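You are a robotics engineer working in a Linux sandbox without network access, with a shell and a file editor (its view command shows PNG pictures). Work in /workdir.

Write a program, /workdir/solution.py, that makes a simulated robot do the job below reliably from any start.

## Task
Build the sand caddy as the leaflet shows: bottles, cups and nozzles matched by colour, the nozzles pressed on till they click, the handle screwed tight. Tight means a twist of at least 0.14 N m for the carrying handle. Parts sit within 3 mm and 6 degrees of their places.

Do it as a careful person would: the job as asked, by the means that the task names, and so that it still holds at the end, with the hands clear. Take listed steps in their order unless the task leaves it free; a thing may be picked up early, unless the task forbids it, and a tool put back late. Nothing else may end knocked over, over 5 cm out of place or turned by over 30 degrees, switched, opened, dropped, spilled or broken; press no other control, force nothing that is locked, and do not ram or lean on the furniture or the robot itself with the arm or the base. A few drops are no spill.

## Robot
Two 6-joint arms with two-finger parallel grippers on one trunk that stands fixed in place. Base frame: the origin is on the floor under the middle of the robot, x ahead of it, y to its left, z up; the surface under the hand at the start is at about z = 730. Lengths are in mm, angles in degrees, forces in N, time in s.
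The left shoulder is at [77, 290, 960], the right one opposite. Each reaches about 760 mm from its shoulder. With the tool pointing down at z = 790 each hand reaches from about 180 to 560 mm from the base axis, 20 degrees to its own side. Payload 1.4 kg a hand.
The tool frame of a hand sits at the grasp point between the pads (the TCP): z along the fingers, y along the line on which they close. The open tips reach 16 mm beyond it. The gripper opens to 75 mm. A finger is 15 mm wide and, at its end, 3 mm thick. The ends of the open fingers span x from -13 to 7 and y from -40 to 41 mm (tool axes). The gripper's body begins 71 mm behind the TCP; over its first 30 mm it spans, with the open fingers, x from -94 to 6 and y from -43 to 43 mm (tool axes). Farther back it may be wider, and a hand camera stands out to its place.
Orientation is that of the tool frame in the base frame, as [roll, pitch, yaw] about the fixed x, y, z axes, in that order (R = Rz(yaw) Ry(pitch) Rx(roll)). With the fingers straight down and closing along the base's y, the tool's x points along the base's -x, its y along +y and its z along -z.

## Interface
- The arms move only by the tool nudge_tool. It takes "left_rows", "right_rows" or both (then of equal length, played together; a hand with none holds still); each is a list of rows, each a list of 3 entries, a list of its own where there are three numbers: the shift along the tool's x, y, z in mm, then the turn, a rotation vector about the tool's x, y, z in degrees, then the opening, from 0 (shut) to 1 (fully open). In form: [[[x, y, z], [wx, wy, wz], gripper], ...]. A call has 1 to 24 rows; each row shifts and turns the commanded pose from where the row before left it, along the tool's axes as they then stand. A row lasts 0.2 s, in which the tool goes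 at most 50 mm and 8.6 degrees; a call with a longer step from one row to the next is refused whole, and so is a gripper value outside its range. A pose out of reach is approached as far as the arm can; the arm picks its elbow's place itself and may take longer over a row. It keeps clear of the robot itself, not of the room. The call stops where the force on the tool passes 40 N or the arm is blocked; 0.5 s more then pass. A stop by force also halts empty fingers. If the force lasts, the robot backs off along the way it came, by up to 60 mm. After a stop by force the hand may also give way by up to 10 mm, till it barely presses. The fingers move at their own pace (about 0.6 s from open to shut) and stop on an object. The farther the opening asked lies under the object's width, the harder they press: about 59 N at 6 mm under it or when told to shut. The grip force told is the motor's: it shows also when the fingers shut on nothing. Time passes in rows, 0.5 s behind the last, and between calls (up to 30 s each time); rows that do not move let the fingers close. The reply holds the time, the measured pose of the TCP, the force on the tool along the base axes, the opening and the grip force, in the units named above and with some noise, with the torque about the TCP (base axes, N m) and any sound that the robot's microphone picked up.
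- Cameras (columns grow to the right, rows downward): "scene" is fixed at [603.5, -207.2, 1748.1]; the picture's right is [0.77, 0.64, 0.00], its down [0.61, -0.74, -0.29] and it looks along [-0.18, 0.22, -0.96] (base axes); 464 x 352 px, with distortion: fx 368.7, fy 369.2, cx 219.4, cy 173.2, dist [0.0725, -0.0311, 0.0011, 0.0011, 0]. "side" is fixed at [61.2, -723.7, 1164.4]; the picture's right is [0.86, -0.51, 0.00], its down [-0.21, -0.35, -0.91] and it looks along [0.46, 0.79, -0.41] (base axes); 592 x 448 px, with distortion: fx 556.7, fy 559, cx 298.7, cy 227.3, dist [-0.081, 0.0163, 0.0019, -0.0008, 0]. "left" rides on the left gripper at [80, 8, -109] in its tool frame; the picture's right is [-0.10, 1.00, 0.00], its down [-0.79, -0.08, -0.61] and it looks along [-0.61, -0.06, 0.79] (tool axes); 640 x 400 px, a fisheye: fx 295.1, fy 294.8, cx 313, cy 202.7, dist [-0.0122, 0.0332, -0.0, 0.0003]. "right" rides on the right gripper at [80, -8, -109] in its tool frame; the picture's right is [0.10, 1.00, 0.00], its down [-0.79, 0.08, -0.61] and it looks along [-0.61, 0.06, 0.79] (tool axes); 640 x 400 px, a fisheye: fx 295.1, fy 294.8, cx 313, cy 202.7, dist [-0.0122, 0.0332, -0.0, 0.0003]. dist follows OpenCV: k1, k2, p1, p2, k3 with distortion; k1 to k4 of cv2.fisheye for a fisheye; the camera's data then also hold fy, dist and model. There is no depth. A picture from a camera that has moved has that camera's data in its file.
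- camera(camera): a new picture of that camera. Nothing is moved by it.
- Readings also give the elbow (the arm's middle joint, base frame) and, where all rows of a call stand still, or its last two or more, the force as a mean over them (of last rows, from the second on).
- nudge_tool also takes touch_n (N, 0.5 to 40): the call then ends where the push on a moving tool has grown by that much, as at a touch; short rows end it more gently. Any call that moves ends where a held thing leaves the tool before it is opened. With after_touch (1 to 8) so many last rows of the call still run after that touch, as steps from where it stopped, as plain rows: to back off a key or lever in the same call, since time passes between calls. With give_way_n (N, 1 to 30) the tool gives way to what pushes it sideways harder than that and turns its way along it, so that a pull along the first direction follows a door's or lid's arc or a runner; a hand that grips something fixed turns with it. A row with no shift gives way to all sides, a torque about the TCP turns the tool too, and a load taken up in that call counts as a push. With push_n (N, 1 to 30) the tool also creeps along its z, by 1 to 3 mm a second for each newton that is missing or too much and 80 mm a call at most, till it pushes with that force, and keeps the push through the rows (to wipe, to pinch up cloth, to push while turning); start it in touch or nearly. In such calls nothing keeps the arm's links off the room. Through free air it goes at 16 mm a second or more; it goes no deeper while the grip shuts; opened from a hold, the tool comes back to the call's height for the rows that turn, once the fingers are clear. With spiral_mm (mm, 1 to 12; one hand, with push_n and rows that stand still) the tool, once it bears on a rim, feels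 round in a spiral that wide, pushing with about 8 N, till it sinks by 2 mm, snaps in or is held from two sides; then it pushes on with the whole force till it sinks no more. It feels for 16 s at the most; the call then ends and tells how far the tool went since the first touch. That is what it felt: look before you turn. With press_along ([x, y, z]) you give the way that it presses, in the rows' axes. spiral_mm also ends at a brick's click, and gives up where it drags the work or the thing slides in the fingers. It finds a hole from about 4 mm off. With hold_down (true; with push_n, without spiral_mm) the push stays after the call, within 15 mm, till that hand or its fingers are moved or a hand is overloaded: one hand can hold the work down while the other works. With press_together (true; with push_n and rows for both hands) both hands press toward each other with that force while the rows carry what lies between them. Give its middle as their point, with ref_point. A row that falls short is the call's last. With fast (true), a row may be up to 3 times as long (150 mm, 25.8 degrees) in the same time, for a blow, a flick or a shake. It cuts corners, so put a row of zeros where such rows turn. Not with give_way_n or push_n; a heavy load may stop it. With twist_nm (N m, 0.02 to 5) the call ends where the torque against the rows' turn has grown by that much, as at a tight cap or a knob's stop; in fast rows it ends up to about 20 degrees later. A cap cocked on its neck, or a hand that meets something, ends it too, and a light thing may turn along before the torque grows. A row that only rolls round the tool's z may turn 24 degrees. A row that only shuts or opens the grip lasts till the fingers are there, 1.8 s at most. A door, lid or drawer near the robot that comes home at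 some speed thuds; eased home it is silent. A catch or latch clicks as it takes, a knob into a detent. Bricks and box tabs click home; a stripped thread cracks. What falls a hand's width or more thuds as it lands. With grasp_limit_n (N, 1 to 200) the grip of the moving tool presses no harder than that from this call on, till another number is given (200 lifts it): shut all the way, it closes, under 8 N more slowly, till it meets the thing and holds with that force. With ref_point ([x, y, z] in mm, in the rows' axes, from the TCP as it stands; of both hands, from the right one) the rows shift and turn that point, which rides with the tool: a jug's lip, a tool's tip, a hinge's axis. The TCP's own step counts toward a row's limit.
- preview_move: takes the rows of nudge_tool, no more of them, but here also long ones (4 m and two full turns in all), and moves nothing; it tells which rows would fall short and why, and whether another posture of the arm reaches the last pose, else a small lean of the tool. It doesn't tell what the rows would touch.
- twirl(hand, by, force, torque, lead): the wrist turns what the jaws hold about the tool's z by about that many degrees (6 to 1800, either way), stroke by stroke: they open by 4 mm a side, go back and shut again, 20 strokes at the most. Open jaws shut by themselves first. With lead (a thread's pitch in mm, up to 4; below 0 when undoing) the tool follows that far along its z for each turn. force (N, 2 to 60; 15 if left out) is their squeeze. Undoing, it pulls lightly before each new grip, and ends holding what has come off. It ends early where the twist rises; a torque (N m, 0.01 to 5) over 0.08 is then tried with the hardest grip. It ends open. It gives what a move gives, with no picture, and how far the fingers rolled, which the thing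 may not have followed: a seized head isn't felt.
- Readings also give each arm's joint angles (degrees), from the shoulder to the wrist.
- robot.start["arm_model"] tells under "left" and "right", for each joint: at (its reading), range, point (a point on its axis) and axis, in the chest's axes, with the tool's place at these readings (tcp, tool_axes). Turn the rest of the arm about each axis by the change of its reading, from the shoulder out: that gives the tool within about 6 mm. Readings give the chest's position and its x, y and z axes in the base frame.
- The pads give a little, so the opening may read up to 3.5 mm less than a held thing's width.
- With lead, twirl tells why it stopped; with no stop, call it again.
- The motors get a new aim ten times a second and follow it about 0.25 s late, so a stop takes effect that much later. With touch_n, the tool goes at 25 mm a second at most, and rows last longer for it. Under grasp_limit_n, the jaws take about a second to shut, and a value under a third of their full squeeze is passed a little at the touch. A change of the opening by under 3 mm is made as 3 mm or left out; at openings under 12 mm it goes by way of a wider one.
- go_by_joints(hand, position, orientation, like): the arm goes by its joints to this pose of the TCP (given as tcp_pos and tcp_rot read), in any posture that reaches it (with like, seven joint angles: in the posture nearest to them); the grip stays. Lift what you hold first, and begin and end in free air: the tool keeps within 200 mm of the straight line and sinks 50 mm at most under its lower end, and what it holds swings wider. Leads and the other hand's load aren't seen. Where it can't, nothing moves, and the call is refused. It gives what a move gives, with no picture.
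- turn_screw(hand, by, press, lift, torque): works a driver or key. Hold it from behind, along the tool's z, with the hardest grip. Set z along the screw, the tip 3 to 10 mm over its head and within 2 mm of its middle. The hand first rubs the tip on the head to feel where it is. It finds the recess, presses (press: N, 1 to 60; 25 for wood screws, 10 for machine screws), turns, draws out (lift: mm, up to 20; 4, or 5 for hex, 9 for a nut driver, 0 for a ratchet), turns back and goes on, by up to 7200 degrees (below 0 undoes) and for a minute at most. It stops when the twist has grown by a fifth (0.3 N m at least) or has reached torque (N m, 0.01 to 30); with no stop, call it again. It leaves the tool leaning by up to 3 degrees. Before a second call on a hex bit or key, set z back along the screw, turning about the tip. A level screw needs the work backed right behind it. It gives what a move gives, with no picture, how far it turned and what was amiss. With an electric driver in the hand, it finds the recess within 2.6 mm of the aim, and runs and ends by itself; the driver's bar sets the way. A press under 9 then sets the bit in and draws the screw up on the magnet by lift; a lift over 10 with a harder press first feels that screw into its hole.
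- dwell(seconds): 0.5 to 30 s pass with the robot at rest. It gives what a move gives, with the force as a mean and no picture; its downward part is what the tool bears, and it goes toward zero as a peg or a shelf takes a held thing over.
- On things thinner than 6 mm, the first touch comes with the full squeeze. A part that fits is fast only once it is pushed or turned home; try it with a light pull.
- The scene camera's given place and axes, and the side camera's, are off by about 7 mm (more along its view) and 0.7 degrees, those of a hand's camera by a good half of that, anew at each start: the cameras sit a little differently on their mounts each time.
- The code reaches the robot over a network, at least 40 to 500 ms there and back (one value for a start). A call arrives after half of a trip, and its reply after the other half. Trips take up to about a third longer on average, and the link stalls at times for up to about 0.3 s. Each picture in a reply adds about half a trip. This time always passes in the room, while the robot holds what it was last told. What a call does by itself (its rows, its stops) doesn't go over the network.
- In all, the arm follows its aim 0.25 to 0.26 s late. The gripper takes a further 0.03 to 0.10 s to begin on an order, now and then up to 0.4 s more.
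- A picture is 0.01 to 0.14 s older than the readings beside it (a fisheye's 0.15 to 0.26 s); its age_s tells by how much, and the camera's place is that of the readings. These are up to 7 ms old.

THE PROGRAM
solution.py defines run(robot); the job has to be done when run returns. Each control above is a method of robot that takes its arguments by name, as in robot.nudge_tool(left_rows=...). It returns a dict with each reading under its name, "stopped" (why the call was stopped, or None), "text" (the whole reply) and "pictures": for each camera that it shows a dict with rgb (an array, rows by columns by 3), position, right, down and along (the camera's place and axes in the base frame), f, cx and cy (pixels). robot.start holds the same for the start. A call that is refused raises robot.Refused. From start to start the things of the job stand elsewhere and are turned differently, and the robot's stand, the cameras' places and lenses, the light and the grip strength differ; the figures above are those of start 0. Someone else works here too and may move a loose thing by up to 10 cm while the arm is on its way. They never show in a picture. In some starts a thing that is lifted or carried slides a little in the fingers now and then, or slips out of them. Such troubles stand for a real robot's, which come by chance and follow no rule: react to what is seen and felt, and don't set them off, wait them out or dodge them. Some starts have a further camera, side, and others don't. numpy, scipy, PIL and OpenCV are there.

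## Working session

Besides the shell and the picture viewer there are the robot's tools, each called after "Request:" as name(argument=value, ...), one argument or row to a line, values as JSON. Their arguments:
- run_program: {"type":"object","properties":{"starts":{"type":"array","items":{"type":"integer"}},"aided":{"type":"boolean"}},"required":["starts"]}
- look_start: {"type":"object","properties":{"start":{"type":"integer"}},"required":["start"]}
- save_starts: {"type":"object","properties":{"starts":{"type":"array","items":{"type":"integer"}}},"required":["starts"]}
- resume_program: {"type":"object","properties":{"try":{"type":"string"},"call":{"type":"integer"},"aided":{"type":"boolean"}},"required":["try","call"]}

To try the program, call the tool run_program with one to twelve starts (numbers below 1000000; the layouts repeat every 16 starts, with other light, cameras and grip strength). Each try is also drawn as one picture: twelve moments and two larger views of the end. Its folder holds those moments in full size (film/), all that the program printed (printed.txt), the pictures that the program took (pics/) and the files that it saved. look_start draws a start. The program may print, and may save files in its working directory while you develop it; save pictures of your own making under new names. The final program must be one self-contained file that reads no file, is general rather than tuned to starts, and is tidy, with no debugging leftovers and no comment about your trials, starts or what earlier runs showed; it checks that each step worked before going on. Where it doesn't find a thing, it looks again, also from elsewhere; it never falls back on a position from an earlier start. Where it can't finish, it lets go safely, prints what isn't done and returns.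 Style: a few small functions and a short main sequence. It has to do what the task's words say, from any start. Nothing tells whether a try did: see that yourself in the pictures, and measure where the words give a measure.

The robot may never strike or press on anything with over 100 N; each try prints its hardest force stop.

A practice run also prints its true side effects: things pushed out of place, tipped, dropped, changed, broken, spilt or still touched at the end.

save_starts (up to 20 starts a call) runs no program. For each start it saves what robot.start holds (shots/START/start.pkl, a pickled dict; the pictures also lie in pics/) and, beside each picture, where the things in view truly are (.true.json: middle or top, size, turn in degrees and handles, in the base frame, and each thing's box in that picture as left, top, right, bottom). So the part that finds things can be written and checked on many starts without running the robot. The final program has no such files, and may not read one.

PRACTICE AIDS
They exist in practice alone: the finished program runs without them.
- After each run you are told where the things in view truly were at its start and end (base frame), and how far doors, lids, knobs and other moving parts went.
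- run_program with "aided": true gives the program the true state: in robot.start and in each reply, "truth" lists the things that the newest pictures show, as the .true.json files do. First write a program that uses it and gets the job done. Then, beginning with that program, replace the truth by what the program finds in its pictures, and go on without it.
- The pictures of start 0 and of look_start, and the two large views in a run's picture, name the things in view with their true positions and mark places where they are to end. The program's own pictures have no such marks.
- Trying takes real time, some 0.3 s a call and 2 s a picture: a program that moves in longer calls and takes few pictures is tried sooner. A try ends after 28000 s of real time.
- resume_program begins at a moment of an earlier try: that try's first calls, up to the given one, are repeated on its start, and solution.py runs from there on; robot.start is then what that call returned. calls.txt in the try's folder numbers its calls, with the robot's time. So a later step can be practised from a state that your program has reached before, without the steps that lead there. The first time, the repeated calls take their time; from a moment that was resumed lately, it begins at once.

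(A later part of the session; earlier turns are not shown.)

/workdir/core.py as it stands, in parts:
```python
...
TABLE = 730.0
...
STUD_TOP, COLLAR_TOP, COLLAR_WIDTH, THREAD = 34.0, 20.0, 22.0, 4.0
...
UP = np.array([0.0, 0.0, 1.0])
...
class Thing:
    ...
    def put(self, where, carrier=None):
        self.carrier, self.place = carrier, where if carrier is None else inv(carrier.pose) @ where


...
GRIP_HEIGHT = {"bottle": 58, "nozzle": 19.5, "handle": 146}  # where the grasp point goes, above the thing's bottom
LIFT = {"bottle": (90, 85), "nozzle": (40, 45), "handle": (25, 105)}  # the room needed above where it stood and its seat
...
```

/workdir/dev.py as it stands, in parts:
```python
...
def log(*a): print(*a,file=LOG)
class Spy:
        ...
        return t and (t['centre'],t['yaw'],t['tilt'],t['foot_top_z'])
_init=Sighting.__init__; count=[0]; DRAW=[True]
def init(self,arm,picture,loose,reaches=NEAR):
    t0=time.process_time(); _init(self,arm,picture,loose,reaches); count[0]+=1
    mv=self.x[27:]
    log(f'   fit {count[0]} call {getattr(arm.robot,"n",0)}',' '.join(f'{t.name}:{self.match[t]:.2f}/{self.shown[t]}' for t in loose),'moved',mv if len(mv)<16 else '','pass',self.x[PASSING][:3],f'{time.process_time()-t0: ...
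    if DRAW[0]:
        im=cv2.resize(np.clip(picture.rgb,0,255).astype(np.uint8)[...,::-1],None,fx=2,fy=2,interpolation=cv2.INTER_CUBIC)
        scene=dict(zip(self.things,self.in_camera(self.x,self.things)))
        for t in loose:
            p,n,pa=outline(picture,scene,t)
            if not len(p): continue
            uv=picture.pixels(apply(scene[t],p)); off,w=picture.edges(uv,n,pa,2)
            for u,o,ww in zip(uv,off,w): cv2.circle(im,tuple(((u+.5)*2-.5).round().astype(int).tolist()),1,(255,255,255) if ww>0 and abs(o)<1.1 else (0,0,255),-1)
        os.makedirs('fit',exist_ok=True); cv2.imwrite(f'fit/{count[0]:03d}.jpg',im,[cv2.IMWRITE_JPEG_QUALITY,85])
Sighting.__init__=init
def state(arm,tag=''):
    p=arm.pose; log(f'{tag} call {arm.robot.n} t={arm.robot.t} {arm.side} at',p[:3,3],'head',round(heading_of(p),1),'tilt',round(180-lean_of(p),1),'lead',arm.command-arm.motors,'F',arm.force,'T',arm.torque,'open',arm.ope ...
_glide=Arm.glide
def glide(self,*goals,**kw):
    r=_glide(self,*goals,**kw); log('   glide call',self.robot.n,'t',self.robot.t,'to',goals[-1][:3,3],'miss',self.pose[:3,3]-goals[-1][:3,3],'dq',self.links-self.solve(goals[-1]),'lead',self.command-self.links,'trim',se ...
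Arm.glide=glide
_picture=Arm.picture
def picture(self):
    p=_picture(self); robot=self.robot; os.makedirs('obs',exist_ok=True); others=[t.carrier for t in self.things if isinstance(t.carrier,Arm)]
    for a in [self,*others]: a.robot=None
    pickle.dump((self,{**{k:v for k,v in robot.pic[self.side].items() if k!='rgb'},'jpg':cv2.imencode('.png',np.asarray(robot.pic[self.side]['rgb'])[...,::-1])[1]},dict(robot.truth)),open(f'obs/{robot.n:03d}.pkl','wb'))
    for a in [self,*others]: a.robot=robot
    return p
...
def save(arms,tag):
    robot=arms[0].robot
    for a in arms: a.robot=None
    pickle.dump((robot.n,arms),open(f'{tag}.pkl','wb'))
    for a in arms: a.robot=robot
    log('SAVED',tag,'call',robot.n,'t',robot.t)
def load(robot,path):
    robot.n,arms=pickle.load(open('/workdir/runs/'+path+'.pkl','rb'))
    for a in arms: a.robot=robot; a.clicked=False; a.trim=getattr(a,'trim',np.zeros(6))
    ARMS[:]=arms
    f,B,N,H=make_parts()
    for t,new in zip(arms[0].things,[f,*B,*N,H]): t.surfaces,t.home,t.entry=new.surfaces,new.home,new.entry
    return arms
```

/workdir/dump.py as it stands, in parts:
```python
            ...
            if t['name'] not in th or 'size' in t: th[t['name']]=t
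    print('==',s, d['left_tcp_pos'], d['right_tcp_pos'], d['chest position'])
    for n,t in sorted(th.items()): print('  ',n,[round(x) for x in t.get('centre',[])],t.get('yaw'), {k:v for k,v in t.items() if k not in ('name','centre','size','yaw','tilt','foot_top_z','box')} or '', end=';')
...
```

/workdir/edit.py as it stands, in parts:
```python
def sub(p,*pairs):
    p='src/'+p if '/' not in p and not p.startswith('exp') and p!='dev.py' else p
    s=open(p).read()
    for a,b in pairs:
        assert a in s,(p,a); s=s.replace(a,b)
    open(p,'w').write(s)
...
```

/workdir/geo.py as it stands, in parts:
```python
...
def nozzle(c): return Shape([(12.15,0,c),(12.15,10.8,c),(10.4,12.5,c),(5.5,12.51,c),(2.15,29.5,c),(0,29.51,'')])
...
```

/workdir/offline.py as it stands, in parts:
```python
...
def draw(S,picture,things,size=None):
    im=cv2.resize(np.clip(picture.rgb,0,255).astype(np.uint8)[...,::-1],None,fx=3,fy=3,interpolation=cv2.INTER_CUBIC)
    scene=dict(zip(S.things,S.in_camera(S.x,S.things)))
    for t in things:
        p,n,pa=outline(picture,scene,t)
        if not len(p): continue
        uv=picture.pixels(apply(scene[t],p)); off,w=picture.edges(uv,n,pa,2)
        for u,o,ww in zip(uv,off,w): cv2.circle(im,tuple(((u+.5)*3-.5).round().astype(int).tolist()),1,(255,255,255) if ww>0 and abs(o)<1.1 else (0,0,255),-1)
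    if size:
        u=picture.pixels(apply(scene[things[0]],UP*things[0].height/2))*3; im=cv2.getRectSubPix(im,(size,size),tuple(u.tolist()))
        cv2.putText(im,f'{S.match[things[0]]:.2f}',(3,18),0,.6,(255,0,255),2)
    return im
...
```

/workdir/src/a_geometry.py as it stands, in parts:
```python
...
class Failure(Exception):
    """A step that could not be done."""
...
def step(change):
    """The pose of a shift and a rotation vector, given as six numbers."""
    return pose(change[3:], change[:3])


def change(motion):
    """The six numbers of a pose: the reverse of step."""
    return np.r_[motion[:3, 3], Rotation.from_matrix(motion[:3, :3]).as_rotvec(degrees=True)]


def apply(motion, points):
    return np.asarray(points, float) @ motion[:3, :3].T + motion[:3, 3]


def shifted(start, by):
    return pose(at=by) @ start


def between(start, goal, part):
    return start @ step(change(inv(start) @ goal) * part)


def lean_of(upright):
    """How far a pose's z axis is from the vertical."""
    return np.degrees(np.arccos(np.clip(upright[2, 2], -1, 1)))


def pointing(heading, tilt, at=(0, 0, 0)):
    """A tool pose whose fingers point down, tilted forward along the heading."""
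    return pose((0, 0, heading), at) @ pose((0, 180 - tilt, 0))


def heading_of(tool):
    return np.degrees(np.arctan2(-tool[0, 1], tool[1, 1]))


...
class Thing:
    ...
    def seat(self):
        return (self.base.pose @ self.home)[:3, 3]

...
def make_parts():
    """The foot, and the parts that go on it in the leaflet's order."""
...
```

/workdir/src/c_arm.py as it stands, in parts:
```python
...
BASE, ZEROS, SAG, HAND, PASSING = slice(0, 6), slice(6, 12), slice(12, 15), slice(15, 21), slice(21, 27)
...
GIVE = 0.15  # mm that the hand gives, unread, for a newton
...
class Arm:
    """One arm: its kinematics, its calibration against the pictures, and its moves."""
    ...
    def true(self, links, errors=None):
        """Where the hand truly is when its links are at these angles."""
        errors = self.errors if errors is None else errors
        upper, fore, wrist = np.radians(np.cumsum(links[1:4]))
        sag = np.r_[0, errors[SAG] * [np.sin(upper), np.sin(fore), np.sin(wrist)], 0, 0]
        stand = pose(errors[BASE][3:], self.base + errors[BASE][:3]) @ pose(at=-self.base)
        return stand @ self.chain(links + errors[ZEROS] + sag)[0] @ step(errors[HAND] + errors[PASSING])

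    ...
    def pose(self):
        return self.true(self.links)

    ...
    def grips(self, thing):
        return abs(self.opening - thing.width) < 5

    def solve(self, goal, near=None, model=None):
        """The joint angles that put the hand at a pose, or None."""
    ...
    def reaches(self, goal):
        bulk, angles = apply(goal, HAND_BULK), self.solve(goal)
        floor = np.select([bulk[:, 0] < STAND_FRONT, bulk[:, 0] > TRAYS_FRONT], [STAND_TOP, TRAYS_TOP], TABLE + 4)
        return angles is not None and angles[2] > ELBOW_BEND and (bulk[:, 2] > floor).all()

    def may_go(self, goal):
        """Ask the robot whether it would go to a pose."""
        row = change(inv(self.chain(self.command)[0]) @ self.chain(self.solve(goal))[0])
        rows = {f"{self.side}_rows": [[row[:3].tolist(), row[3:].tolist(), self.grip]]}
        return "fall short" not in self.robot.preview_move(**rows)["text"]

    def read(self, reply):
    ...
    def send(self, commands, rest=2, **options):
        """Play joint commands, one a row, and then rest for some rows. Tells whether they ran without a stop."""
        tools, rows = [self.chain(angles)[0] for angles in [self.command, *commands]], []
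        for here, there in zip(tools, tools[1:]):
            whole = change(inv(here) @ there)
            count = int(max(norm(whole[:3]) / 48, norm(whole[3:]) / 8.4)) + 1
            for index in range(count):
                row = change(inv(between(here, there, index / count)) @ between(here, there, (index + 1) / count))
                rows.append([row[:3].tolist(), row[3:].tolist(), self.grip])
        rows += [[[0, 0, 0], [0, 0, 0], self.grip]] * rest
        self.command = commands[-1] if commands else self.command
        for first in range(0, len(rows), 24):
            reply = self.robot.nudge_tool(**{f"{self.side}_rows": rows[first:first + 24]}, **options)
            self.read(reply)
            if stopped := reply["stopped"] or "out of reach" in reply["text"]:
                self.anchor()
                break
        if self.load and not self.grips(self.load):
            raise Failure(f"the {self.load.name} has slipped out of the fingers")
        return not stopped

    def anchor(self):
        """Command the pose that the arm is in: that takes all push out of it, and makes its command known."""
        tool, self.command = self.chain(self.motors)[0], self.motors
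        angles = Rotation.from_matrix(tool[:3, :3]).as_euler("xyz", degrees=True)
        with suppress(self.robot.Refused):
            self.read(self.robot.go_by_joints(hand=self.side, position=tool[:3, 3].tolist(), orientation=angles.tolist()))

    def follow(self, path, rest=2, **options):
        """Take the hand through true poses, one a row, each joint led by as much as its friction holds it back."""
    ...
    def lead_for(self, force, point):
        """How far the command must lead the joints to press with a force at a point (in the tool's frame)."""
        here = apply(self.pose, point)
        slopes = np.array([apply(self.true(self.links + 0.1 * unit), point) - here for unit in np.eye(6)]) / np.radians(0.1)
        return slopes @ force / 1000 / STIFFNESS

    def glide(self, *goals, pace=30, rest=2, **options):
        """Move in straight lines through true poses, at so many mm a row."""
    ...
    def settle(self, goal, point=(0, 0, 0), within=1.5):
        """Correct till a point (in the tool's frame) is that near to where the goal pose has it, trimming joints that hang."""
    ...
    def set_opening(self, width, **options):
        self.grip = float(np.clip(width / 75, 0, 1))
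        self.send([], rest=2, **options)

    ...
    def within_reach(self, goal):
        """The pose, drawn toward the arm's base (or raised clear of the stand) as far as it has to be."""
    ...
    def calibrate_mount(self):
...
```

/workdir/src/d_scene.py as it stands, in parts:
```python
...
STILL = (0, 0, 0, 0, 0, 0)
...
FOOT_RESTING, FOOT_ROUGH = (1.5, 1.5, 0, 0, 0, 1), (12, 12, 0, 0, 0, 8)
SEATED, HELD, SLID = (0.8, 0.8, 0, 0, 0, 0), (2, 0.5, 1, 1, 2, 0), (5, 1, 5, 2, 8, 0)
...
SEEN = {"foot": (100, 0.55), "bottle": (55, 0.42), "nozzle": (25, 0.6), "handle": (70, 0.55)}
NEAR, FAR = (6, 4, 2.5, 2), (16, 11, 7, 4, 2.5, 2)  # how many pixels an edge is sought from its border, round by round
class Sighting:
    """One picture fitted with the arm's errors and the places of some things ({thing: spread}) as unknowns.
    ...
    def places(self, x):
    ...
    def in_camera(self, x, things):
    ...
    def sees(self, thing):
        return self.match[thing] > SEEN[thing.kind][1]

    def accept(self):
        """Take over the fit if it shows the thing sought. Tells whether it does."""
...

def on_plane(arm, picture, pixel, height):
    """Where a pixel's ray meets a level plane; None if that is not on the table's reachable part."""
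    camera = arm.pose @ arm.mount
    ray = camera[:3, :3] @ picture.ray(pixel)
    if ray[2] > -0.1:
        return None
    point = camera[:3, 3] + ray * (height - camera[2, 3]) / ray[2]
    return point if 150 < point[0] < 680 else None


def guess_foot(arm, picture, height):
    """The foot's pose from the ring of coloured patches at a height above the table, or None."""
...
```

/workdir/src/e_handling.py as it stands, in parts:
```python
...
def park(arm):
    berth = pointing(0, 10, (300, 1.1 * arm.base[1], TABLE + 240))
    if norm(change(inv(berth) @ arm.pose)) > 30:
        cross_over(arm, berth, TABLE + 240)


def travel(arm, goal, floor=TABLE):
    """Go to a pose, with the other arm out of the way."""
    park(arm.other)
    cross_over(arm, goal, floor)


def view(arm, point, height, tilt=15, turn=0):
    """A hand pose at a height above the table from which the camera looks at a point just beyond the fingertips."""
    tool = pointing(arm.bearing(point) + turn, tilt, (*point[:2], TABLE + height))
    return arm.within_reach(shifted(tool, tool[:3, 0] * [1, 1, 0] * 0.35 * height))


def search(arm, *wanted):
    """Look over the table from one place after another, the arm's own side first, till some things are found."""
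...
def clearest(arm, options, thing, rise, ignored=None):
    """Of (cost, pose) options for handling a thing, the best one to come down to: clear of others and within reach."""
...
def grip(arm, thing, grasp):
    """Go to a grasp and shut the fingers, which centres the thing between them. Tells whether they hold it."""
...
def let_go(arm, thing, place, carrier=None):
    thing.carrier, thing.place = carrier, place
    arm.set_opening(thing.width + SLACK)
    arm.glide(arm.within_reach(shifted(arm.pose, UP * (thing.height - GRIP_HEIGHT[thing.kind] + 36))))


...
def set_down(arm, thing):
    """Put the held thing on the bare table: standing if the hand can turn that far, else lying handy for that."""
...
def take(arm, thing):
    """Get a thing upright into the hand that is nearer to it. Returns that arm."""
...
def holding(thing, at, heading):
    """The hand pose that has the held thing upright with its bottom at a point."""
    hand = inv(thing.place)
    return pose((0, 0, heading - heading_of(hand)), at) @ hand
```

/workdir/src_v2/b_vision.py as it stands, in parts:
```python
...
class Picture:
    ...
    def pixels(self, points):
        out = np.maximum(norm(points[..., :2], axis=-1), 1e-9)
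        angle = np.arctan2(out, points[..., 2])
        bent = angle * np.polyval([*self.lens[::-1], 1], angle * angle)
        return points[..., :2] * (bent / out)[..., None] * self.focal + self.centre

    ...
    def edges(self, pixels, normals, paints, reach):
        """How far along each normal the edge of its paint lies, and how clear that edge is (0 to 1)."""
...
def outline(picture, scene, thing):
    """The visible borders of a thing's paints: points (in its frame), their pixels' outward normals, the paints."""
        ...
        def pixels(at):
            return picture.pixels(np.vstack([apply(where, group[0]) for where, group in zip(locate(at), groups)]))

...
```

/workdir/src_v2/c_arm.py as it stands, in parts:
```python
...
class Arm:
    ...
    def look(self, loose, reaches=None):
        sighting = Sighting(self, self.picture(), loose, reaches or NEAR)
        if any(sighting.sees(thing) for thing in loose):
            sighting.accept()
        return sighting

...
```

```bash
cd /workdir && python3 - <<'E'
from edit import *
sub('c_arm.py',('''        self.command = commands[-1] if commands else self.command
        for first in range(0, len(rows), 24):
            reply = self.robot.nudge_tool(**{f"{self.side}_rows": rows[first:first + 24]}, **options)
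            self.read(reply)
            if stopped := reply["stopped"] or "out of reach" in reply["text"]:
                self.anchor()
                break
''','''        for first in range(0, len(rows), 24):
            reply = self.robot.nudge_tool(**{f"{self.side}_rows": rows[first:first + 24]}, **options)
            self.read(reply)
            stopped = reply["stopped"] or "out of reach" in reply["text"]
            if stopped:
                self.anchor()
                break
        else:
            self.command = commands[-1] if commands else self.command
'''))
sub('d_scene.py',('def on_plane(','''def look(arm, loose, reaches=NEAR):
    return Sighting(arm, arm.picture(), loose, reaches).accept()


def on_plane('''))
E
cat > src/f_task.py <<'E'


# ---------------------------------------------------------------- the job

WORK_X = 310  # where both arms reach all of the foot
UPRIGHT_WRIST = 10.4  # the tilt that puts the wrist right above the grasp point
TIGHT = 0.17  # N m over the twist of the freely turning handle


def find_foot(arm, foot):
    """Place the foot, looking from one place after another."""
    known = [] if foot.place is None else [foot.place[:2, 3]]
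    for point in (*known, (470, 0), (330, 0), (470, 140), (470, -140)):
        travel(arm, view(arm, point, 230, 10), TABLE + 230)
        picture = arm.picture()
        for guess in (*(guess_foot(arm, picture, height) for height in (24, 50, 92)), foot.place):
            if guess is not None and Sighting(arm, picture, {foot: FOOT_ROUGH}, FAR, guess).accept():
                return
    raise Failure("the foot is nowhere to be seen")


def calibrate(arm, foot):
    """Learn the arm's errors from views of the foot, which also gives both arms one frame."""
    known = foot.place
    find_foot(arm, foot)
    if norm((foot.place - known)[:3, 3]) < 60 and abs(change(known @ inv(foot.place))[5]) < 10:
        stand = pose(at=-arm.base) @ known @ inv(foot.place) @ pose(at=arm.base)
        arm.errors[BASE] = change(stand @ step(arm.errors[BASE]))
        foot.put(known)
    for height, tilt, turn in ((130, 15, 35), (90, 30, 0), (130, 15, -35), (200, 5, 0)):
        travel(arm, view(arm, foot.place[:3, 3], height, tilt, turn))
        if not look(arm, {foot: STILL}, FAR):
            find_foot(arm, foot)


def drag(arm, foot, goal):
    """Slide the gripped foot toward a point, as far as the hand can go and keeps hold of it, and let it go."""
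    foot.put(foot.pose, arm)
    grasp, start = arm.pose, foot.pose[:3, 3]
    with suppress(Failure):
        for count in range(24):
            way, come = (goal - foot.pose[:3, 3]) * [1, 1, 0], (foot.pose[:3, 3] - start) * [1, 1, 0]
            ahead = shifted(grasp, come + way * min(1, (18 if count < 5 else 30) / norm(way)))
            if norm(way) < 8 or not (arm.reaches(ahead) and arm.may_go(ahead)):
                break
            lead = arm.command - arm.links
            arm.send([arm.solve(between(arm.pose, ahead, part)) + lead for part in (0.5, 1)], rest=1)
    arm.anchor()
    foot.put(pose((0, 0, heading_of(foot.pose)), (*foot.pose[:2, 3], TABLE)))
    if arm.grips(foot):
        arm.set_opening(foot.width + 14)


def draw_near(arm, foot):
    """Take the foot by the collar of its stud and bring it to where both arms can work on it."""
    goal = np.array([WORK_X, 0.55 * foot.place[1, 3], TABLE])
    for _ in range(6):
        middle = foot.place[:3, 3]
        if norm(middle - goal) < 25:
            return
        collar = middle + UP * (COLLAR_TOP - 1)
        grasps = [pointing(arm.bearing(middle), tilt, collar) @ pose(at=(0, 0, -12)) for tilt in range(15, 45, 5)]
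        grasp = clearest(arm, list(enumerate(grasps)), foot, 30, foot)
        arm.grip = (foot.width + 14) / 75
        travel(arm, shifted(grasp, UP * 30))
        if look(arm, {foot: FOOT_RESTING}):
            grasp = shifted(grasp, foot.place[:3, 3] - middle)
            arm.glide(grasp, pace=12)
            arm.settle(grasp)
            arm.set_opening(0)
            drag(arm, foot, goal)
            arm.glide(shifted(arm.pose, UP * 60))
        find_foot(arm, foot)
    raise Failure("the foot could not be drawn near")


def set_up(left, right, foot):
    """Calibrate both arms and bring the foot within their reach."""
    for arm in (right, left):
        arm.anchor()
        arm.calibrate_mount()
        park(arm)
    find_foot(left, foot)
    near = min(left, right, key=lambda arm: norm(arm.base - foot.place[:3, 3]))
    calibrate(near, foot)
    draw_near(near, foot)
    calibrate(near.other, foot)


def sees_both(arm, thing, foot):
    """Place the held thing, which may have slid in the fingers, and the foot by one picture."""
    picture, below = arm.picture(), {thing.base: SEATED, foot: FOOT_RESTING}
    sighting = Sighting(arm, picture, {thing: HELD, **below})
    if sighting.score < SEEN[thing.kind][1] + 0.3:
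        pinched = pose(at=UP * PINCHED[thing.kind])
        slides = [(0, 0, 0), *np.diag([8, 8, 12]), *np.diag([-8, -8, -12])]
        guesses = [thing.place @ pinched @ pose((0, pitch, 0), (x, 0, z)) @ inv(pinched) for x, z, pitch in slides]
        slid = best_of(Sighting(arm, picture, {thing: SLID, **below}, FAR, guess) for guess in guesses)
        sighting = slid if slid.score > sighting.score + 0.1 else sighting
    return sighting.sees(foot) and sighting.accept()


def offer(arm, thing, foot):
    """Carry the held thing to just above its seat, checking both on the way. Returns the hand's heading."""
    for _ in range(3):
        options = [(0.05 * abs(turn), holding(thing, thing.seat, arm.bearing(thing.seat) + turn)) for turn in range(-100, 101, 20)]
        heading = heading_of(clearest(arm, options, thing, LIFT[thing.kind][1], thing.base))
        for height in (LIFT[thing.kind][1], thing.entry + 12):
            travel(arm, holding(thing, thing.seat + UP * height, heading))
            if not sees_both(arm, thing, foot):
                break
        else:
            return heading
        find_foot(arm, foot)
    raise Failure(f"the {thing.name} could not be brought to its place")


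def lower(arm, thing, heading, aim):
    """Lower the held thing onto a point and let it bear there lightly. Returns how far below the point it has sunk."""
    bottom = thing.place[:3, 3]
    arm.glide(holding(thing, aim + UP * 5, heading), pace=5, rest=1)
    arm.settle(holding(thing, aim + UP * 4, heading), bottom, 1.2)
    arm.glide(holding(thing, aim - UP, heading), pace=2, rest=0)
    arm.send([arm.command + arm.lead_for(-UP * force, bottom) for force in (2.5, 5)])
    return aim[2] - thing.pose[2, 3] - GIVE * arm.force[2]


def enter(arm, thing, foot):
    """Set the held thing into its seat. A touch on the rim tells what the camera can't: how far away the thing is."""
    for _ in range(3):
        heading = offer(arm, thing, foot)
        axes, rim = pose((0, 0, heading))[:3, :3], thing.seat + UP * thing.entry
        sunk = lower(arm, thing, heading, rim + axes @ (0, 5, 0))
        sight = (thing.pose - arm.pose @ arm.mount)[:3, 3]
        if abs(sunk) < 5:
            thing.put(shifted(thing.pose, sight * sunk / sight[2]), arm)
            for aside in ((0, 0, 0), (0, 0, 0), (1.3, 0, 0), (-1.3, 0, 0), (0, 1.3, 0), (0, -1.3, 0)):
                if lower(arm, thing, heading, rim + axes @ aside) > 1.5:
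                    return heading
        arm.glide(shifted(arm.pose, UP * 15))
    raise Failure(f"the {thing.name} doesn't go in")


def slide_in(arm, thing, foot, short=0):
    """Enter the held thing and slide it down till it is at most so far short of its seat."""
    heading = enter(arm, thing, foot)
    arm.glide(holding(thing, thing.seat + UP * (short - 3), heading), pace=4)
    if (thing.pose[:3, 3] - thing.seat)[2] > short + 3:
        arm.glide(holding(thing, thing.seat + UP * (thing.entry + 12), heading), pace=4)
        raise Failure(f"the {thing.name} doesn't slide down")


def leave(arm, thing, foot):
    """Let go of a part that is on, and see that it sits in its place."""
    let_go(arm, thing, thing.home, thing.base)
    for turn in (None, 25, -25):
        if turn:
            travel(arm, view(arm, thing.seat, thing.seat[2] - TABLE + thing.height + 45, 20, turn))
        sighting = Sighting(arm, arm.picture(), {thing: SEATED, foot: FOOT_RESTING})
        sighting.accept()
        if sighting.score > 0.8 * SEEN[thing.kind][1]:
            return
    thing.put(None)
    raise Failure(f"the {thing.name} isn't in its place")


def seat_bottle(arm, bottle, foot):
    slide_in(arm, bottle, foot)
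    leave(arm, bottle, foot)


def press(arm, nozzle, heading):
    """Press the held nozzle down, harder and harder, and ease off. Tells whether it clicked."""
    arm.clicked = False
    for force in (10, 16, 21, 26, 30, 34):
        if not arm.clicked:
            arm.send([arm.links + arm.lead_for(-UP * force, nozzle.place[:3, 3])], rest=3)
    arm.glide(holding(nozzle, nozzle.seat, heading), pace=2)
    return arm.clicked


def press_nozzle(arm, nozzle, foot):
    """Without a click the nozzle is taken higher up, lest the fingertips bear on the bottle, and pressed again."""
    heading = enter(arm, nozzle, foot)
    for _ in range(4):
        if press(arm, nozzle, heading):
            break
        nozzle.carrier, nozzle.place = nozzle.base, shifted(nozzle.home, UP * 2)
        arm.set_opening(nozzle.width + 7)
        if not grip(arm, nozzle, pose(arm.pose[:3, :3], apply(nozzle.pose, UP * (GRIP_HEIGHT["nozzle"] + 1)))):
            break
    leave(arm, nozzle, foot)
    if not arm.clicked:
        raise Failure(f"the {nozzle.name} doesn't click")


def swing(arm, point, turn):
    """Turn the hand about the vertical through a point, to a heading so far from the arm's bearing."""
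    bearing = arm.bearing(point)
    now = (heading_of(arm.pose) - bearing + 180) % 360 - 180
    turns = np.linspace(now, turn, int(abs(turn - now) / 7.6) + 2)[1:]
    if not arm.follow([pointing(bearing + angle, UPRIGHT_WRIST, point) for angle in turns]):
        raise Failure("the hand was stopped in a stroke")
    return pointing(bearing + turn, UPRIGHT_WRIST, point)


def tighten(arm, handle):
    """Turn the handle, stroke by stroke, till its twist has risen. The grip is light enough to slip then."""
    knob, twists = apply(handle.pose, UP * (GRIP_HEIGHT["handle"] - 3)), []
    for squeeze in [23] * 7 + [27] * 3:
        arm.set_opening(handle.width + SLACK)
        arm.settle(swing(arm, knob, 90))
        arm.set_opening(0, grasp_limit_n=squeeze)
        arm.send([], rest=3)
        for turn in (45, 0, -45, -90):
            swing(arm, knob - 2 * UP, turn)
            twists.append(arm.torque[2])
            if twists[-1] - np.median(twists) > TIGHT and arm.grips(handle):
                swing(arm, knob - 2 * UP, turn - 8)
                return True
    return False


def screw_handle(arm, handle, foot):
    slide_in(arm, handle, foot, THREAD)
    handle.carrier, handle.place = foot, shifted(handle.home, UP * THREAD / 2)
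    tight = tighten(arm, handle)
    leave(arm, handle, foot)
    if not tight:
        raise Failure("the handle doesn't get tight")


def free_hand(arm):
    """Set down what the hand holds. If that is gone, it and its neighbours may have fallen over."""
    thing = arm.load
    with suppress(Failure):
        if thing and arm.grips(thing):
            set_down(arm, thing)
    if arm.load and not arm.grips(thing):
        thing.put(None)
        for part in arm.things:
            part.upset = True


def put_on(arm, thing, foot):
    """Take a part and fix it in its place, beginning again after a mishap."""
    fix = {"bottle": seat_bottle, "nozzle": press_nozzle, "handle": screw_handle}[thing.kind]
    for _ in range(6):
        try:
            return fix(thing.carrier or take(arm, thing), thing, foot)
        except (Failure, arm.robot.Refused) as trouble:
            if thing.carrier is thing.base:
                raise
            print(f"Trying again: {trouble}")
            free_hand(thing.carrier or arm)
    raise Failure(f"the {thing.name} could not be put on")


def run(robot):
    foot, bottles, nozzles, handle = make_parts()
    parts = [*bottles, *nozzles, handle]
    left, right = (Arm(robot, side, [foot, *parts]) for side in ("left", "right"))
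    left.other, right.other = right, left
    try:
        set_up(left, right, foot)
        search(right, *nozzles, handle)
        search(left, *bottles)
        for part in parts:
            put_on(left if part in bottles else right, part, foot)
        print("The sand caddy is built.")
    except (Failure, robot.Refused) as trouble:
        missing = [part.name for part in parts if part.carrier is not part.base]
        print(f"Stopped: {trouble}. Not put on: {', '.join(missing) or 'nothing'}.")
    for arm in (left, right):
        with suppress(Failure, robot.Refused):
            free_hand(arm)
            park(arm)
E
python3 build.py && python3 - <<'E'
from edit import *
s=open('dev.py').read()
a=s.index('_init=Sighting'); b=s.index('def state(')
s=s[:a]+'''_init=Sighting.__init__; count=[0]; DRAW=[True]
def init(self,arm,picture,loose,reaches=NEAR,guess=None):
    t0=time.process_time(); _init(self,arm,picture,loose,reaches,guess); self.picture=picture; self.dt=time.process_time()-t0
    if guess is None or self.sought.kind=='foot': report(self)
def report(self,tag='fit'):
    count[0]+=1; arm,picture,loose=self.arm,self.picture,self.loose; mv=self.x[27:]
    log(f'   {tag} {count[0]} call {getattr(arm.robot,"n",0)}',' '.join(f'{t.name}:{self.match[t]:.2f}' for t in loose),'moved',mv,'pass',self.x[PASSING][:3],f'{self.dt:.1f}s')
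    if DRAW[0]:
        im=cv2.resize(np.clip(picture.rgb,0,255).astype(np.uint8)[...,::-1],None,fx=2,fy=2,interpolation=cv2.INTER_CUBIC)
        scene=dict(zip(self.before,self.in_camera(self.x,self.before)))
        for t in loose:
            p,n,pa=outline(picture,scene,t)
            if not len(p): continue
            uv=picture.pixels(apply(scene[t],p)); off,w=picture.edges(uv,n,pa,2)
            for u,o,ww in zip(uv,off,w): cv2.circle(im,tuple(((u+.5)*2-.5).round().astype(int).tolist()),1,(255,255,255) if ww>0 and abs(o)<1.1 else (0,0,255),-1)
        os.makedirs('fit',exist_ok=True); cv2.imwrite(f'fit/{count[0]:03d}.jpg',im,[cv2.IMWRITE_JPEG_QUALITY,85])
Sighting.__init__=init
_best=core.best_of
def best_of(ss):
    ss=list(ss); b=_best(ss); report(b,f'best of {len(ss)} (lean {lean_of(b.places(b.x)[b.sought]):.0f})'); return b
core.best_of=best_of
'''+s[b:]
s=s.replace("others=[t.carrier for t in self.things if isinstance(t.carrier,Arm)]","others=[self.other]")
s=s.replace("    f,B,N,H=make_parts()\n    for t,new in zip(arms[0].things,[f,*B,*N,H]): t.surfaces,t.home,t.entry=new.surfaces,new.home,new.entry\n",
"    f,B,N,H=make_parts(); arms[0].other,arms[1].other=arms[1],arms[0]\n    for t,new in zip(arms[0].things,[f,*B,*N,H]):\n        for k,v in vars(new).items():\n            if k not in ('carrier','place','base') and (k!='upset' or k not in vars(t)): setattr(t,k,v)\n")
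s+='''
def wrap(name):
    f=getattr(core,name)
    def g(arm,thing,*a):
        log(name.upper(),thing.name,'call',arm.robot.n,arm.side,'est',None if thing.place is None else (thing.middle,round(lean_of(thing.pose))),'true',arm.robot.true(thing))
        r=f(arm,thing,*a); log('  ',name,'->',r,'call',arm.robot.n,'est',None if thing.place is None else (thing.middle,round(lean_of(thing.pose))),'true',arm.robot.true(thing),'tool',round(heading_of(arm.pose)),round(180-lean_of(arm.pose))); return r
    setattr(core,name,g)
for name in ('pick_up','set_down','grip'): wrap(name)
'''
open('dev.py','w').write(s)
s=open('offline.py').read().replace('S.things','S.before'); open('offline.py','w').write(s)
E
cat > exp12.py <<'E'
from dev import *
def drop(arm,thing,foot,part):
    arm=core.take(arm,thing)
    goal=holding(thing,thing.seat+UP*LIFT[thing.kind][1],arm.bearing(thing.seat)); start=arm.pose
    high=arm.within_reach(shifted(start,UP*(goal[2,3]-start[2,3])))
    if thing.kind=='bottle': arm.glide(high)
    else: arm.glide(arm.within_reach(shifted(start,UP*80)))
    high=arm.pose; there=between(high,goal,part)
    thing.put(None); rows=[]
    real=arm.robot.nudge_tool
    class R:
        def __getattr__(s,k): return getattr(robot,k)
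        def nudge_tool(s,**kw):
            rows=kw[arm.side+'_rows']
            for r in rows[-4:]: r[2]=0.8
            return real(**kw)
    robot=arm.robot; arm.robot=R(); arm.glide(there,pace=30,rest=1); arm.robot=robot; arm.grip=0.8
    arm.robot.dwell(seconds=3); arm.picture(); log('DROPPED',thing.name,arm.robot.true(thing))
def run(robot):
    robot=Spy(robot); rng=np.random.default_rng(int(abs(robot.start['left_tcp_pos'][0])*10))
    foot,bottles,nozzles,handle=make_parts(); parts=[*bottles,*nozzles,handle]
    left,right=(Arm(robot,s,[foot,*parts]) for s in('left','right')); left.other,right.other=right,left
    core.set_up(left,right,foot); core.search(right,*nozzles,handle); core.search(left,*bottles)
    save(ARMS,'surveyed')
    for i in rng.permutation(5)[:2]: drop(left,bottles[i],foot,rng.uniform(0.15,0.6))
    for b in bottles:
        if b.place is None: b.place=pose(at=(0,0,0))
    for n in nozzles: n.base=n.base if False else n.base
    for i in rng.permutation(5)[:2]:
        n=nozzles[i]; base,home=n.base,n.home; n.base,n.home=foot,base.home@home; drop(right,n,foot,rng.uniform(0.15,0.6)); n.base,n.home=base,home
    drop(right,handle,foot,rng.uniform(0.15,0.6))
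    for b in bottles:
        if b.place[2,3]==0: b.place=None
    save(ARMS,'dropped')
    for looker in (right,left):
        for x,y in ((540,310),(330,330),(520,130),(330,130),(330,520),(520,490)):
            point=(x,np.sign(looker.base[1])*y); core.travel(looker,view(looker,point,225,5,-looker.bearing(point)),TABLE+225); looker.picture()
    core.park(left); save(ARMS,'end')
E
cp exp12.py solution.py; python3 -c "import exp12"; rm -f dev.txt
```

```text
(no output)
```

Request:
run_program(
  starts=[7,10,12,13,14,15],
  aided=true,
)

```text
start 7: the program crashed; ended at 0 s after 0 calls; force stops 0; side effects: none; picture: runs/028_start7/film.png
truly, at the start (base frame, mm): caddy foot middle [453.0, -96.0, 747.0], turned 148.0 degrees; red sand bottle middle [503.0, 127.0, 772.0], turned -140.0 degrees; yellow sand bottle middle [503.0, 315.0, 772.0], turned -65.0 degrees; green sand bottle middle [505.0, 221.0, 772.0], turned -90.0 degrees; blue sand bottle middle [278.0, 258.0, 768.0], turned 77.0 degrees; purple sand bottle middle [419.0, 175.0, 772.0], turned -65.0 degrees; red nozzle middle [486.0, -372.0, 749.0], turned -94.0 degrees; yellow nozzle middle [394.0, -453.0, 749.0], turned -94.0 degrees; green nozzle middle [408.0, -284.0, 749.0], turned -94.0 degrees; blue nozzle middle [403.0, -367.0, 749.0], turned -94.0 degrees; purple nozzle middle [490.0, -288.0, 749.0], turned -94.0 degrees; carrying handle middle [480.0, -467.0, 812.0], turned -94.0 degrees; bottle tray middle [463.0, 221.0, 737.0], turned -90.0 degrees; nozzle tray middle [446.0, -375.0, 738.0], turned -94.0 degrees; caddy leaflet middle [690.0, -44.0, 863.0], turned -91.0 degrees
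truly, at the end (base frame, mm): caddy foot middle [453.0, -96.0, 747.0], turned 148.0 degrees; red sand bottle middle [503.0, 127.0, 772.0], turned -140.0 degrees; yellow sand bottle middle [503.0, 315.0, 772.0], turned -65.0 degrees; green sand bottle middle [505.0, 221.0, 772.0], turned -90.0 degrees; blue sand bottle middle [278.0, 258.0, 768.0], turned 77.0 degrees; purple sand bottle middle [419.0, 175.0, 772.0], turned -65.0 degrees; red nozzle middle [486.0, -372.0, 749.0], turned -94.0 degrees; yellow nozzle middle [394.0, -453.0, 749.0], turned -94.0 degrees; green nozzle middle [408.0, -284.0, 749.0], turned -94.0 degrees; blue nozzle middle [403.0, -367.0, 749.0], turned -94.0 degrees; purple nozzle middle [490.0, -288.0, 749.0], turned -94.0 degrees; carrying handle middle [480.0, -467.0, 812.0], turned -94.0 degrees; bottle tray middle [463.0, 221.0, 737.0], turned -90.0 degrees; nozzle tray middle [446.0, -375.0, 738.0], turned -94.0 degrees; caddy leaflet middle [690.0, -44.0, 863.0], turned -91.0 degrees
Traceback (most recent call last):
  File "solution.py", line 1, in <module>
    from dev import *
ModuleNotFoundError: No module named 'dev'

start 10: the program crashed; ended at 0 s after 0 calls; force stops 0; side effects: none; picture: runs/028_start10/film.png
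truly, at the start (base frame, mm): caddy foot middle [482.0, 63.0, 747.0], turned -88.0 degrees; red sand bottle middle [502.0, 217.0, 772.0], turned -141.0 degrees; yellow sand bottle middle [505.0, 404.0, 772.0], turned -66.0 degrees; green sand bottle middle [505.0, 310.0, 772.0], turned -91.0 degrees; blue sand bottle middle [223.0, 341.0, 768.0], turned 93.0 degrees; purple sand bottle middle [418.0, 266.0, 772.0], turned -66.0 degrees; red nozzle middle [500.0, -277.0, 749.0], turned -94.0 degrees; yellow nozzle middle [408.0, -358.0, 749.0], turned -94.0 degrees; green nozzle middle [420.0, -188.0, 749.0], turned -94.0 degrees; blue nozzle middle [416.0, -272.0, 749.0], turned -94.0 degrees; purple nozzle middle [503.0, -192.0, 749.0], turned -94.0 degrees; carrying handle middle [494.0, -371.0, 812.0], turned -94.0 degrees; nozzle tray middle [460.0, -279.0, 738.0], turned -94.0 degrees; bottle tray middle [463.0, 311.0, 737.0], turned -91.0 degrees; batik mat middle [681.0, -292.0, 754.0], its own corners [[761.0, -251.0, 731.0], [679.0, -390.0, 733.0], [738.0, -340.0, 754.0], [622.0, -224.0, 731.0]], 22% lying open; caddy leaflet middle [730.0, 31.0, 863.0], turned -91.0 degrees
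truly, at the end (base frame, mm): caddy foot middle [482.0, 63.0, 747.0], turned -88.0 degrees; red sand bottle middle [502.0, 217.0, 772.0], turned -141.0 degrees; yellow sand bottle middle [505.0, 404.0, 772.0], turned -66.0 degrees; green sand bottle middle [505.0, 310.0, 772.0], turned -91.0 degrees; blue sand bottle middle [223.0, 341.0, 768.0], turned 93.0 degrees; purple sand bottle middle [418.0, 266.0, 772.0], turned -66.0 degrees; red nozzle middle [500.0, -277.0, 749.0], turned -94.0 degrees; yellow nozzle middle [408.0, -358.0, 749.0], turned -94.0 degrees; green nozzle middle [420.0, -188.0, 749.0], turned -94.0 degrees; blue nozzle middle [416.0, -272.0, 749.0], turned -94.0 degrees; purple nozzle middle [503.0, -192.0, 749.0], turned -94.0 degrees; carrying handle middle [494.0, -371.0, 812.0], turned -94.0 degrees; nozzle tray middle [460.0, -279.0, 738.0], turned -94.0 degrees; bottle tray middle [463.0, 311.0, 737.0], turned -91.0 degrees; batik mat middle [681.0, -292.0, 754.0], its own corners [[761.0, -251.0, 731.0], [679.0, -390.0, 733.0], [738.0, -340.0, 754.0], [622.0, -224.0, 731.0]], 22% lying open; caddy leaflet middle [730.0, 31.0, 863.0], turned -91.0 degrees
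Traceback (most recent call last):
  File "solution.py", line 1, in <module>
    from dev import *
ModuleNotFoundError: No module named 'dev'

start 12: the program crashed; ended at 0 s after 0 calls; force stops 0; side effects: none; picture: runs/028_start12/film.png
truly, at the start (base frame, mm): caddy foot middle [465.0, 28.0, 747.0], turned -9.0 degrees; red sand bottle middle [503.0, 234.0, 772.0], turned -141.0 degrees; yellow sand bottle middle [507.0, 422.0, 772.0], turned -66.0 degrees; green sand bottle middle [507.0, 328.0, 772.0], turned -91.0 degrees; blue sand bottle middle [418.0, 366.0, 772.0], turned -143.0 degrees; purple sand bottle middle [420.0, 283.0, 772.0], turned -66.0 degrees; red nozzle middle [495.0, -277.0, 749.0], turned -92.0 degrees; yellow nozzle middle [406.0, -361.0, 749.0], turned -92.0 degrees; green nozzle middle [413.0, -191.0, 749.0], turned -92.0 degrees; blue nozzle middle [411.0, -275.0, 749.0], turned -92.0 degrees; purple nozzle middle [496.0, -192.0, 749.0], turned -92.0 degrees; carrying handle middle [492.0, -372.0, 812.0], turned -92.0 degrees; nozzle tray middle [455.0, -281.0, 738.0], turned -92.0 degrees; bottle tray middle [465.0, 329.0, 737.0], turned -91.0 degrees; caddy leaflet middle [680.0, 50.0, 863.0], turned -89.0 degrees; batik mat middle [681.0, -292.0, 754.0], its own corners [[761.0, -251.0, 731.0], [679.0, -390.0, 733.0], [738.0, -340.0, 754.0], [622.0, -224.0, 731.0]], 22% lying open
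truly, at the end (base frame, mm): caddy foot middle [465.0, 28.0, 747.0], turned -9.0 degrees; red sand bottle middle [503.0, 234.0, 772.0], turned -141.0 degrees; yellow sand bottle middle [507.0, 422.0, 772.0], turned -66.0 degrees; green sand bottle middle [507.0, 328.0, 772.0], turned -91.0 degrees; blue sand bottle middle [418.0, 366.0, 772.0], turned -143.0 degrees; purple sand bottle middle [420.0, 283.0, 772.0], turned -66.0 degrees; red nozzle middle [495.0, -277.0, 749.0], turned -92.0 degrees; yellow nozzle middle [406.0, -361.0, 749.0], turned -92.0 degrees; green nozzle middle [413.0, -191.0, 749.0], turned -92.0 degrees; blue nozzle middle [411.0, -275.0, 749.0], turned -92.0 degrees; purple nozzle middle [496.0, -192.0, 749.0], turned -92.0 degrees; carrying handle middle [492.0, -372.0, 812.0], turned -92.0 degrees; nozzle tray middle [455.0, -281.0, 738.0], turned -92.0 degrees; bottle tray middle [465.0, 329.0, 737.0], turned -91.0 degrees; caddy leaflet middle [680.0, 50.0, 863.0], turned -89.0 degrees; batik mat middle [681.0, -292.0, 754.0], its own corners [[761.0, -251.0, 731.0], [679.0, -390.0, 733.0], [738.0, -340.0, 754.0], [622.0, -224.0, 731.0]], 22% lying open
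Traceback (most recent call last):
  File "solution.py", line 1, in <module>
    from dev import *
ModuleNotFoundError: No module named 'dev'

start 13: the program crashed; ended at 0 s after 0 calls; force stops 0; side effects: none; picture: runs/028_start13/film.png
truly, at the start (base frame, mm): caddy foot middle [446.0, -69.0, 747.0], turned 55.0 degrees; red sand bottle middle [501.0, 116.0, 772.0], turned -140.0 degrees; yellow sand bottle middle [500.0, 304.0, 772.0], turned -65.0 degrees; green sand bottle middle [503.0, 210.0, 772.0], turned -90.0 degrees; blue sand bottle middle [352.0, 256.0, 768.0], turned 27.0 degrees; purple sand bottle middle [417.0, 164.0, 772.0], turned -65.0 degrees; red nozzle middle [487.0, -366.0, 749.0], turned -88.0 degrees; yellow nozzle middle [404.0, -455.0, 749.0], turned -88.0 degrees; green nozzle middle [399.0, -286.0, 749.0], turned -88.0 degrees; blue nozzle middle [403.0, -369.0, 749.0], turned -88.0 degrees; purple nozzle middle [482.0, -281.0, 749.0], turned -88.0 degrees; carrying handle middle [490.0, -461.0, 812.0], turned -88.0 degrees; bottle tray middle [461.0, 210.0, 737.0], turned -90.0 degrees; nozzle tray middle [447.0, -372.0, 738.0], turned -88.0 degrees
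truly, at the end (base frame, mm): caddy foot middle [446.0, -69.0, 747.0], turned 55.0 degrees; red sand bottle middle [501.0, 116.0, 772.0], turned -140.0 degrees; yellow sand bottle middle [500.0, 304.0, 772.0], turned -65.0 degrees; green sand bottle middle [503.0, 210.0, 772.0], turned -90.0 degrees; blue sand bottle middle [352.0, 256.0, 768.0], turned 27.0 degrees; purple sand bottle middle [417.0, 164.0, 772.0], turned -65.0 degrees; red nozzle middle [487.0, -366.0, 749.0], turned -88.0 degrees; yellow nozzle middle [404.0, -455.0, 749.0], turned -88.0 degrees; green nozzle middle [399.0, -286.0, 749.0], turned -88.0 degrees; blue nozzle middle [403.0, -369.0, 749.0], turned -88.0 degrees; purple nozzle middle [482.0, -281.0, 749.0], turned -88.0 degrees; carrying handle middle [490.0, -461.0, 812.0], turned -88.0 degrees; bottle tray middle [461.0, 210.0, 737.0], turned -90.0 degrees; nozzle tray middle [447.0, -372.0, 738.0], turned -88.0 degrees
Traceback (most recent call last):
  File "solution.py", line 1, in <module>
    from dev import *
ModuleNotFoundError: No module named 'dev'

start 14: the program crashed; ended at 0 s after 0 calls; force stops 0; side effects: none; picture: runs/028_start14/film.png
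truly, at the start (base frame, mm): caddy foot middle [449.0, -41.0, 747.0], turned 151.0 degrees; red sand bottle middle [503.0, 157.0, 772.0], turned -140.0 degrees; yellow sand bottle middle [505.0, 345.0, 772.0], turned -65.0 degrees; green sand bottle middle [506.0, 251.0, 772.0], turned -90.0 degrees; blue sand bottle middle [227.0, 301.0, 768.0], turned -118.0 degrees; purple sand bottle middle [420.0, 206.0, 772.0], turned -65.0 degrees; red nozzle middle [489.0, -320.0, 749.0], turned -88.0 degrees; yellow nozzle middle [406.0, -410.0, 749.0], turned -88.0 degrees; green nozzle middle [401.0, -240.0, 749.0], turned -88.0 degrees; blue nozzle middle [405.0, -324.0, 749.0], turned -88.0 degrees; purple nozzle middle [483.0, -235.0, 749.0], turned -88.0 degrees; carrying handle middle [492.0, -415.0, 812.0], turned -88.0 degrees; nozzle tray middle [449.0, -327.0, 738.0], turned -88.0 degrees; bottle tray middle [464.0, 252.0, 737.0], turned -90.0 degrees; batik mat middle [680.0, -342.0, 754.0], its own corners [[761.0, -301.0, 731.0], [679.0, -440.0, 733.0], [738.0, -390.0, 754.0], [622.0, -274.0, 731.0]], 22% lying open; caddy leaflet middle [695.0, -20.0, 863.0], turned -88.0 degrees
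truly, at the end (base frame, mm): caddy foot middle [449.0, -41.0, 747.0], turned 151.0 degrees; red sand bottle middle [503.0, 157.0, 772.0], turned -140.0 degrees; yellow sand bottle middle [505.0, 345.0, 772.0], turned -65.0 degrees; green sand bottle middle [506.0, 251.0, 772.0], turned -90.0 degrees; blue sand bottle middle [227.0, 301.0, 768.0], turned -118.0 degrees; purple sand bottle middle [420.0, 206.0, 772.0], turned -65.0 degrees; red nozzle middle [489.0, -320.0, 749.0], turned -88.0 degrees; yellow nozzle middle [406.0, -410.0, 749.0], turned -88.0 degrees; green nozzle middle [401.0, -240.0, 749.0], turned -88.0 degrees; blue nozzle middle [405.0, -324.0, 749.0], turned -88.0 degrees; purple nozzle middle [483.0, -235.0, 749.0], turned -88.0 degrees; carrying handle middle [492.0, -415.0, 812.0], turned -88.0 degrees; nozzle tray middle [449.0, -327.0, 738.0], turned -88.0 degrees; bottle tray middle [464.0, 252.0, 737.0], turned -90.0 degrees; batik mat middle [680.0, -342.0, 754.0], its own corners [[761.0, -301.0, 731.0], [679.0, -440.0, 733.0], [738.0, -390.0, 754.0], [622.0, -274.0, 731.0]], 22% lying open; caddy leaflet middle [695.0, -20.0, 863.0], turned -88.0 degrees
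Traceback (most recent call last):
  File "solution.py", line 1, in <module>
    from dev import *
ModuleNotFoundError: No module named 'dev'

start 15: the program crashed; ended at 0 s after 0 calls; force stops 0; side effects: none; picture: runs/028_start15/film.png
truly, at the start (base frame, mm): caddy foot middle [458.0, 30.0, 747.0], turned -95.0 degrees; red sand bottle middle [503.0, 227.0, 772.0], turned -140.0 degrees; yellow sand bottle middle [503.0, 415.0, 772.0], turned -65.0 degrees; green sand bottle middle [505.0, 321.0, 772.0], turned -90.0 degrees; blue sand bottle middle [285.0, 365.0, 768.0], turned 141.0 degrees; purple sand bottle middle [419.0, 275.0, 772.0], turned -65.0 degrees; red nozzle middle [483.0, -258.0, 749.0], turned -98.0 degrees; yellow nozzle middle [385.0, -332.0, 749.0], turned -98.0 degrees; green nozzle middle [410.0, -164.0, 749.0], turned -98.0 degrees; blue nozzle middle [399.0, -247.0, 749.0], turned -98.0 degrees; purple nozzle middle [492.0, -173.0, 749.0], turned -98.0 degrees; carrying handle middle [469.0, -352.0, 812.0], turned -98.0 degrees; nozzle tray middle [442.0, -257.0, 738.0], turned -98.0 degrees; bottle tray middle [463.0, 321.0, 737.0], turned -90.0 degrees; caddy leaflet middle [731.0, 48.0, 863.0], turned -100.0 degrees
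truly, at the end (base frame, mm): caddy foot middle [458.0, 30.0, 747.0], turned -95.0 degrees; red sand bottle middle [503.0, 227.0, 772.0], turned -140.0 degrees; yellow sand bottle middle [503.0, 415.0, 772.0], turned -65.0 degrees; green sand bottle middle [505.0, 321.0, 772.0], turned -90.0 degrees; blue sand bottle middle [285.0, 365.0, 768.0], turned 141.0 degrees; purple sand bottle middle [419.0, 275.0, 772.0], turned -65.0 degrees; red nozzle middle [483.0, -258.0, 749.0], turned -98.0 degrees; yellow nozzle middle [385.0, -332.0, 749.0], turned -98.0 degrees; green nozzle middle [410.0, -164.0, 749.0], turned -98.0 degrees; blue nozzle middle [399.0, -247.0, 749.0], turned -98.0 degrees; purple nozzle middle [492.0, -173.0, 749.0], turned -98.0 degrees; carrying handle middle [469.0, -352.0, 812.0], turned -98.0 degrees; nozzle tray middle [442.0, -257.0, 738.0], turned -98.0 degrees; bottle tray middle [463.0, 321.0, 737.0], turned -90.0 degrees; caddy leaflet middle [731.0, 48.0, 863.0], turned -100.0 degrees
Traceback (most recent call last):
  File "solution.py", line 1, in <module>
    from dev import *
ModuleNotFoundError: No module named 'dev'
```

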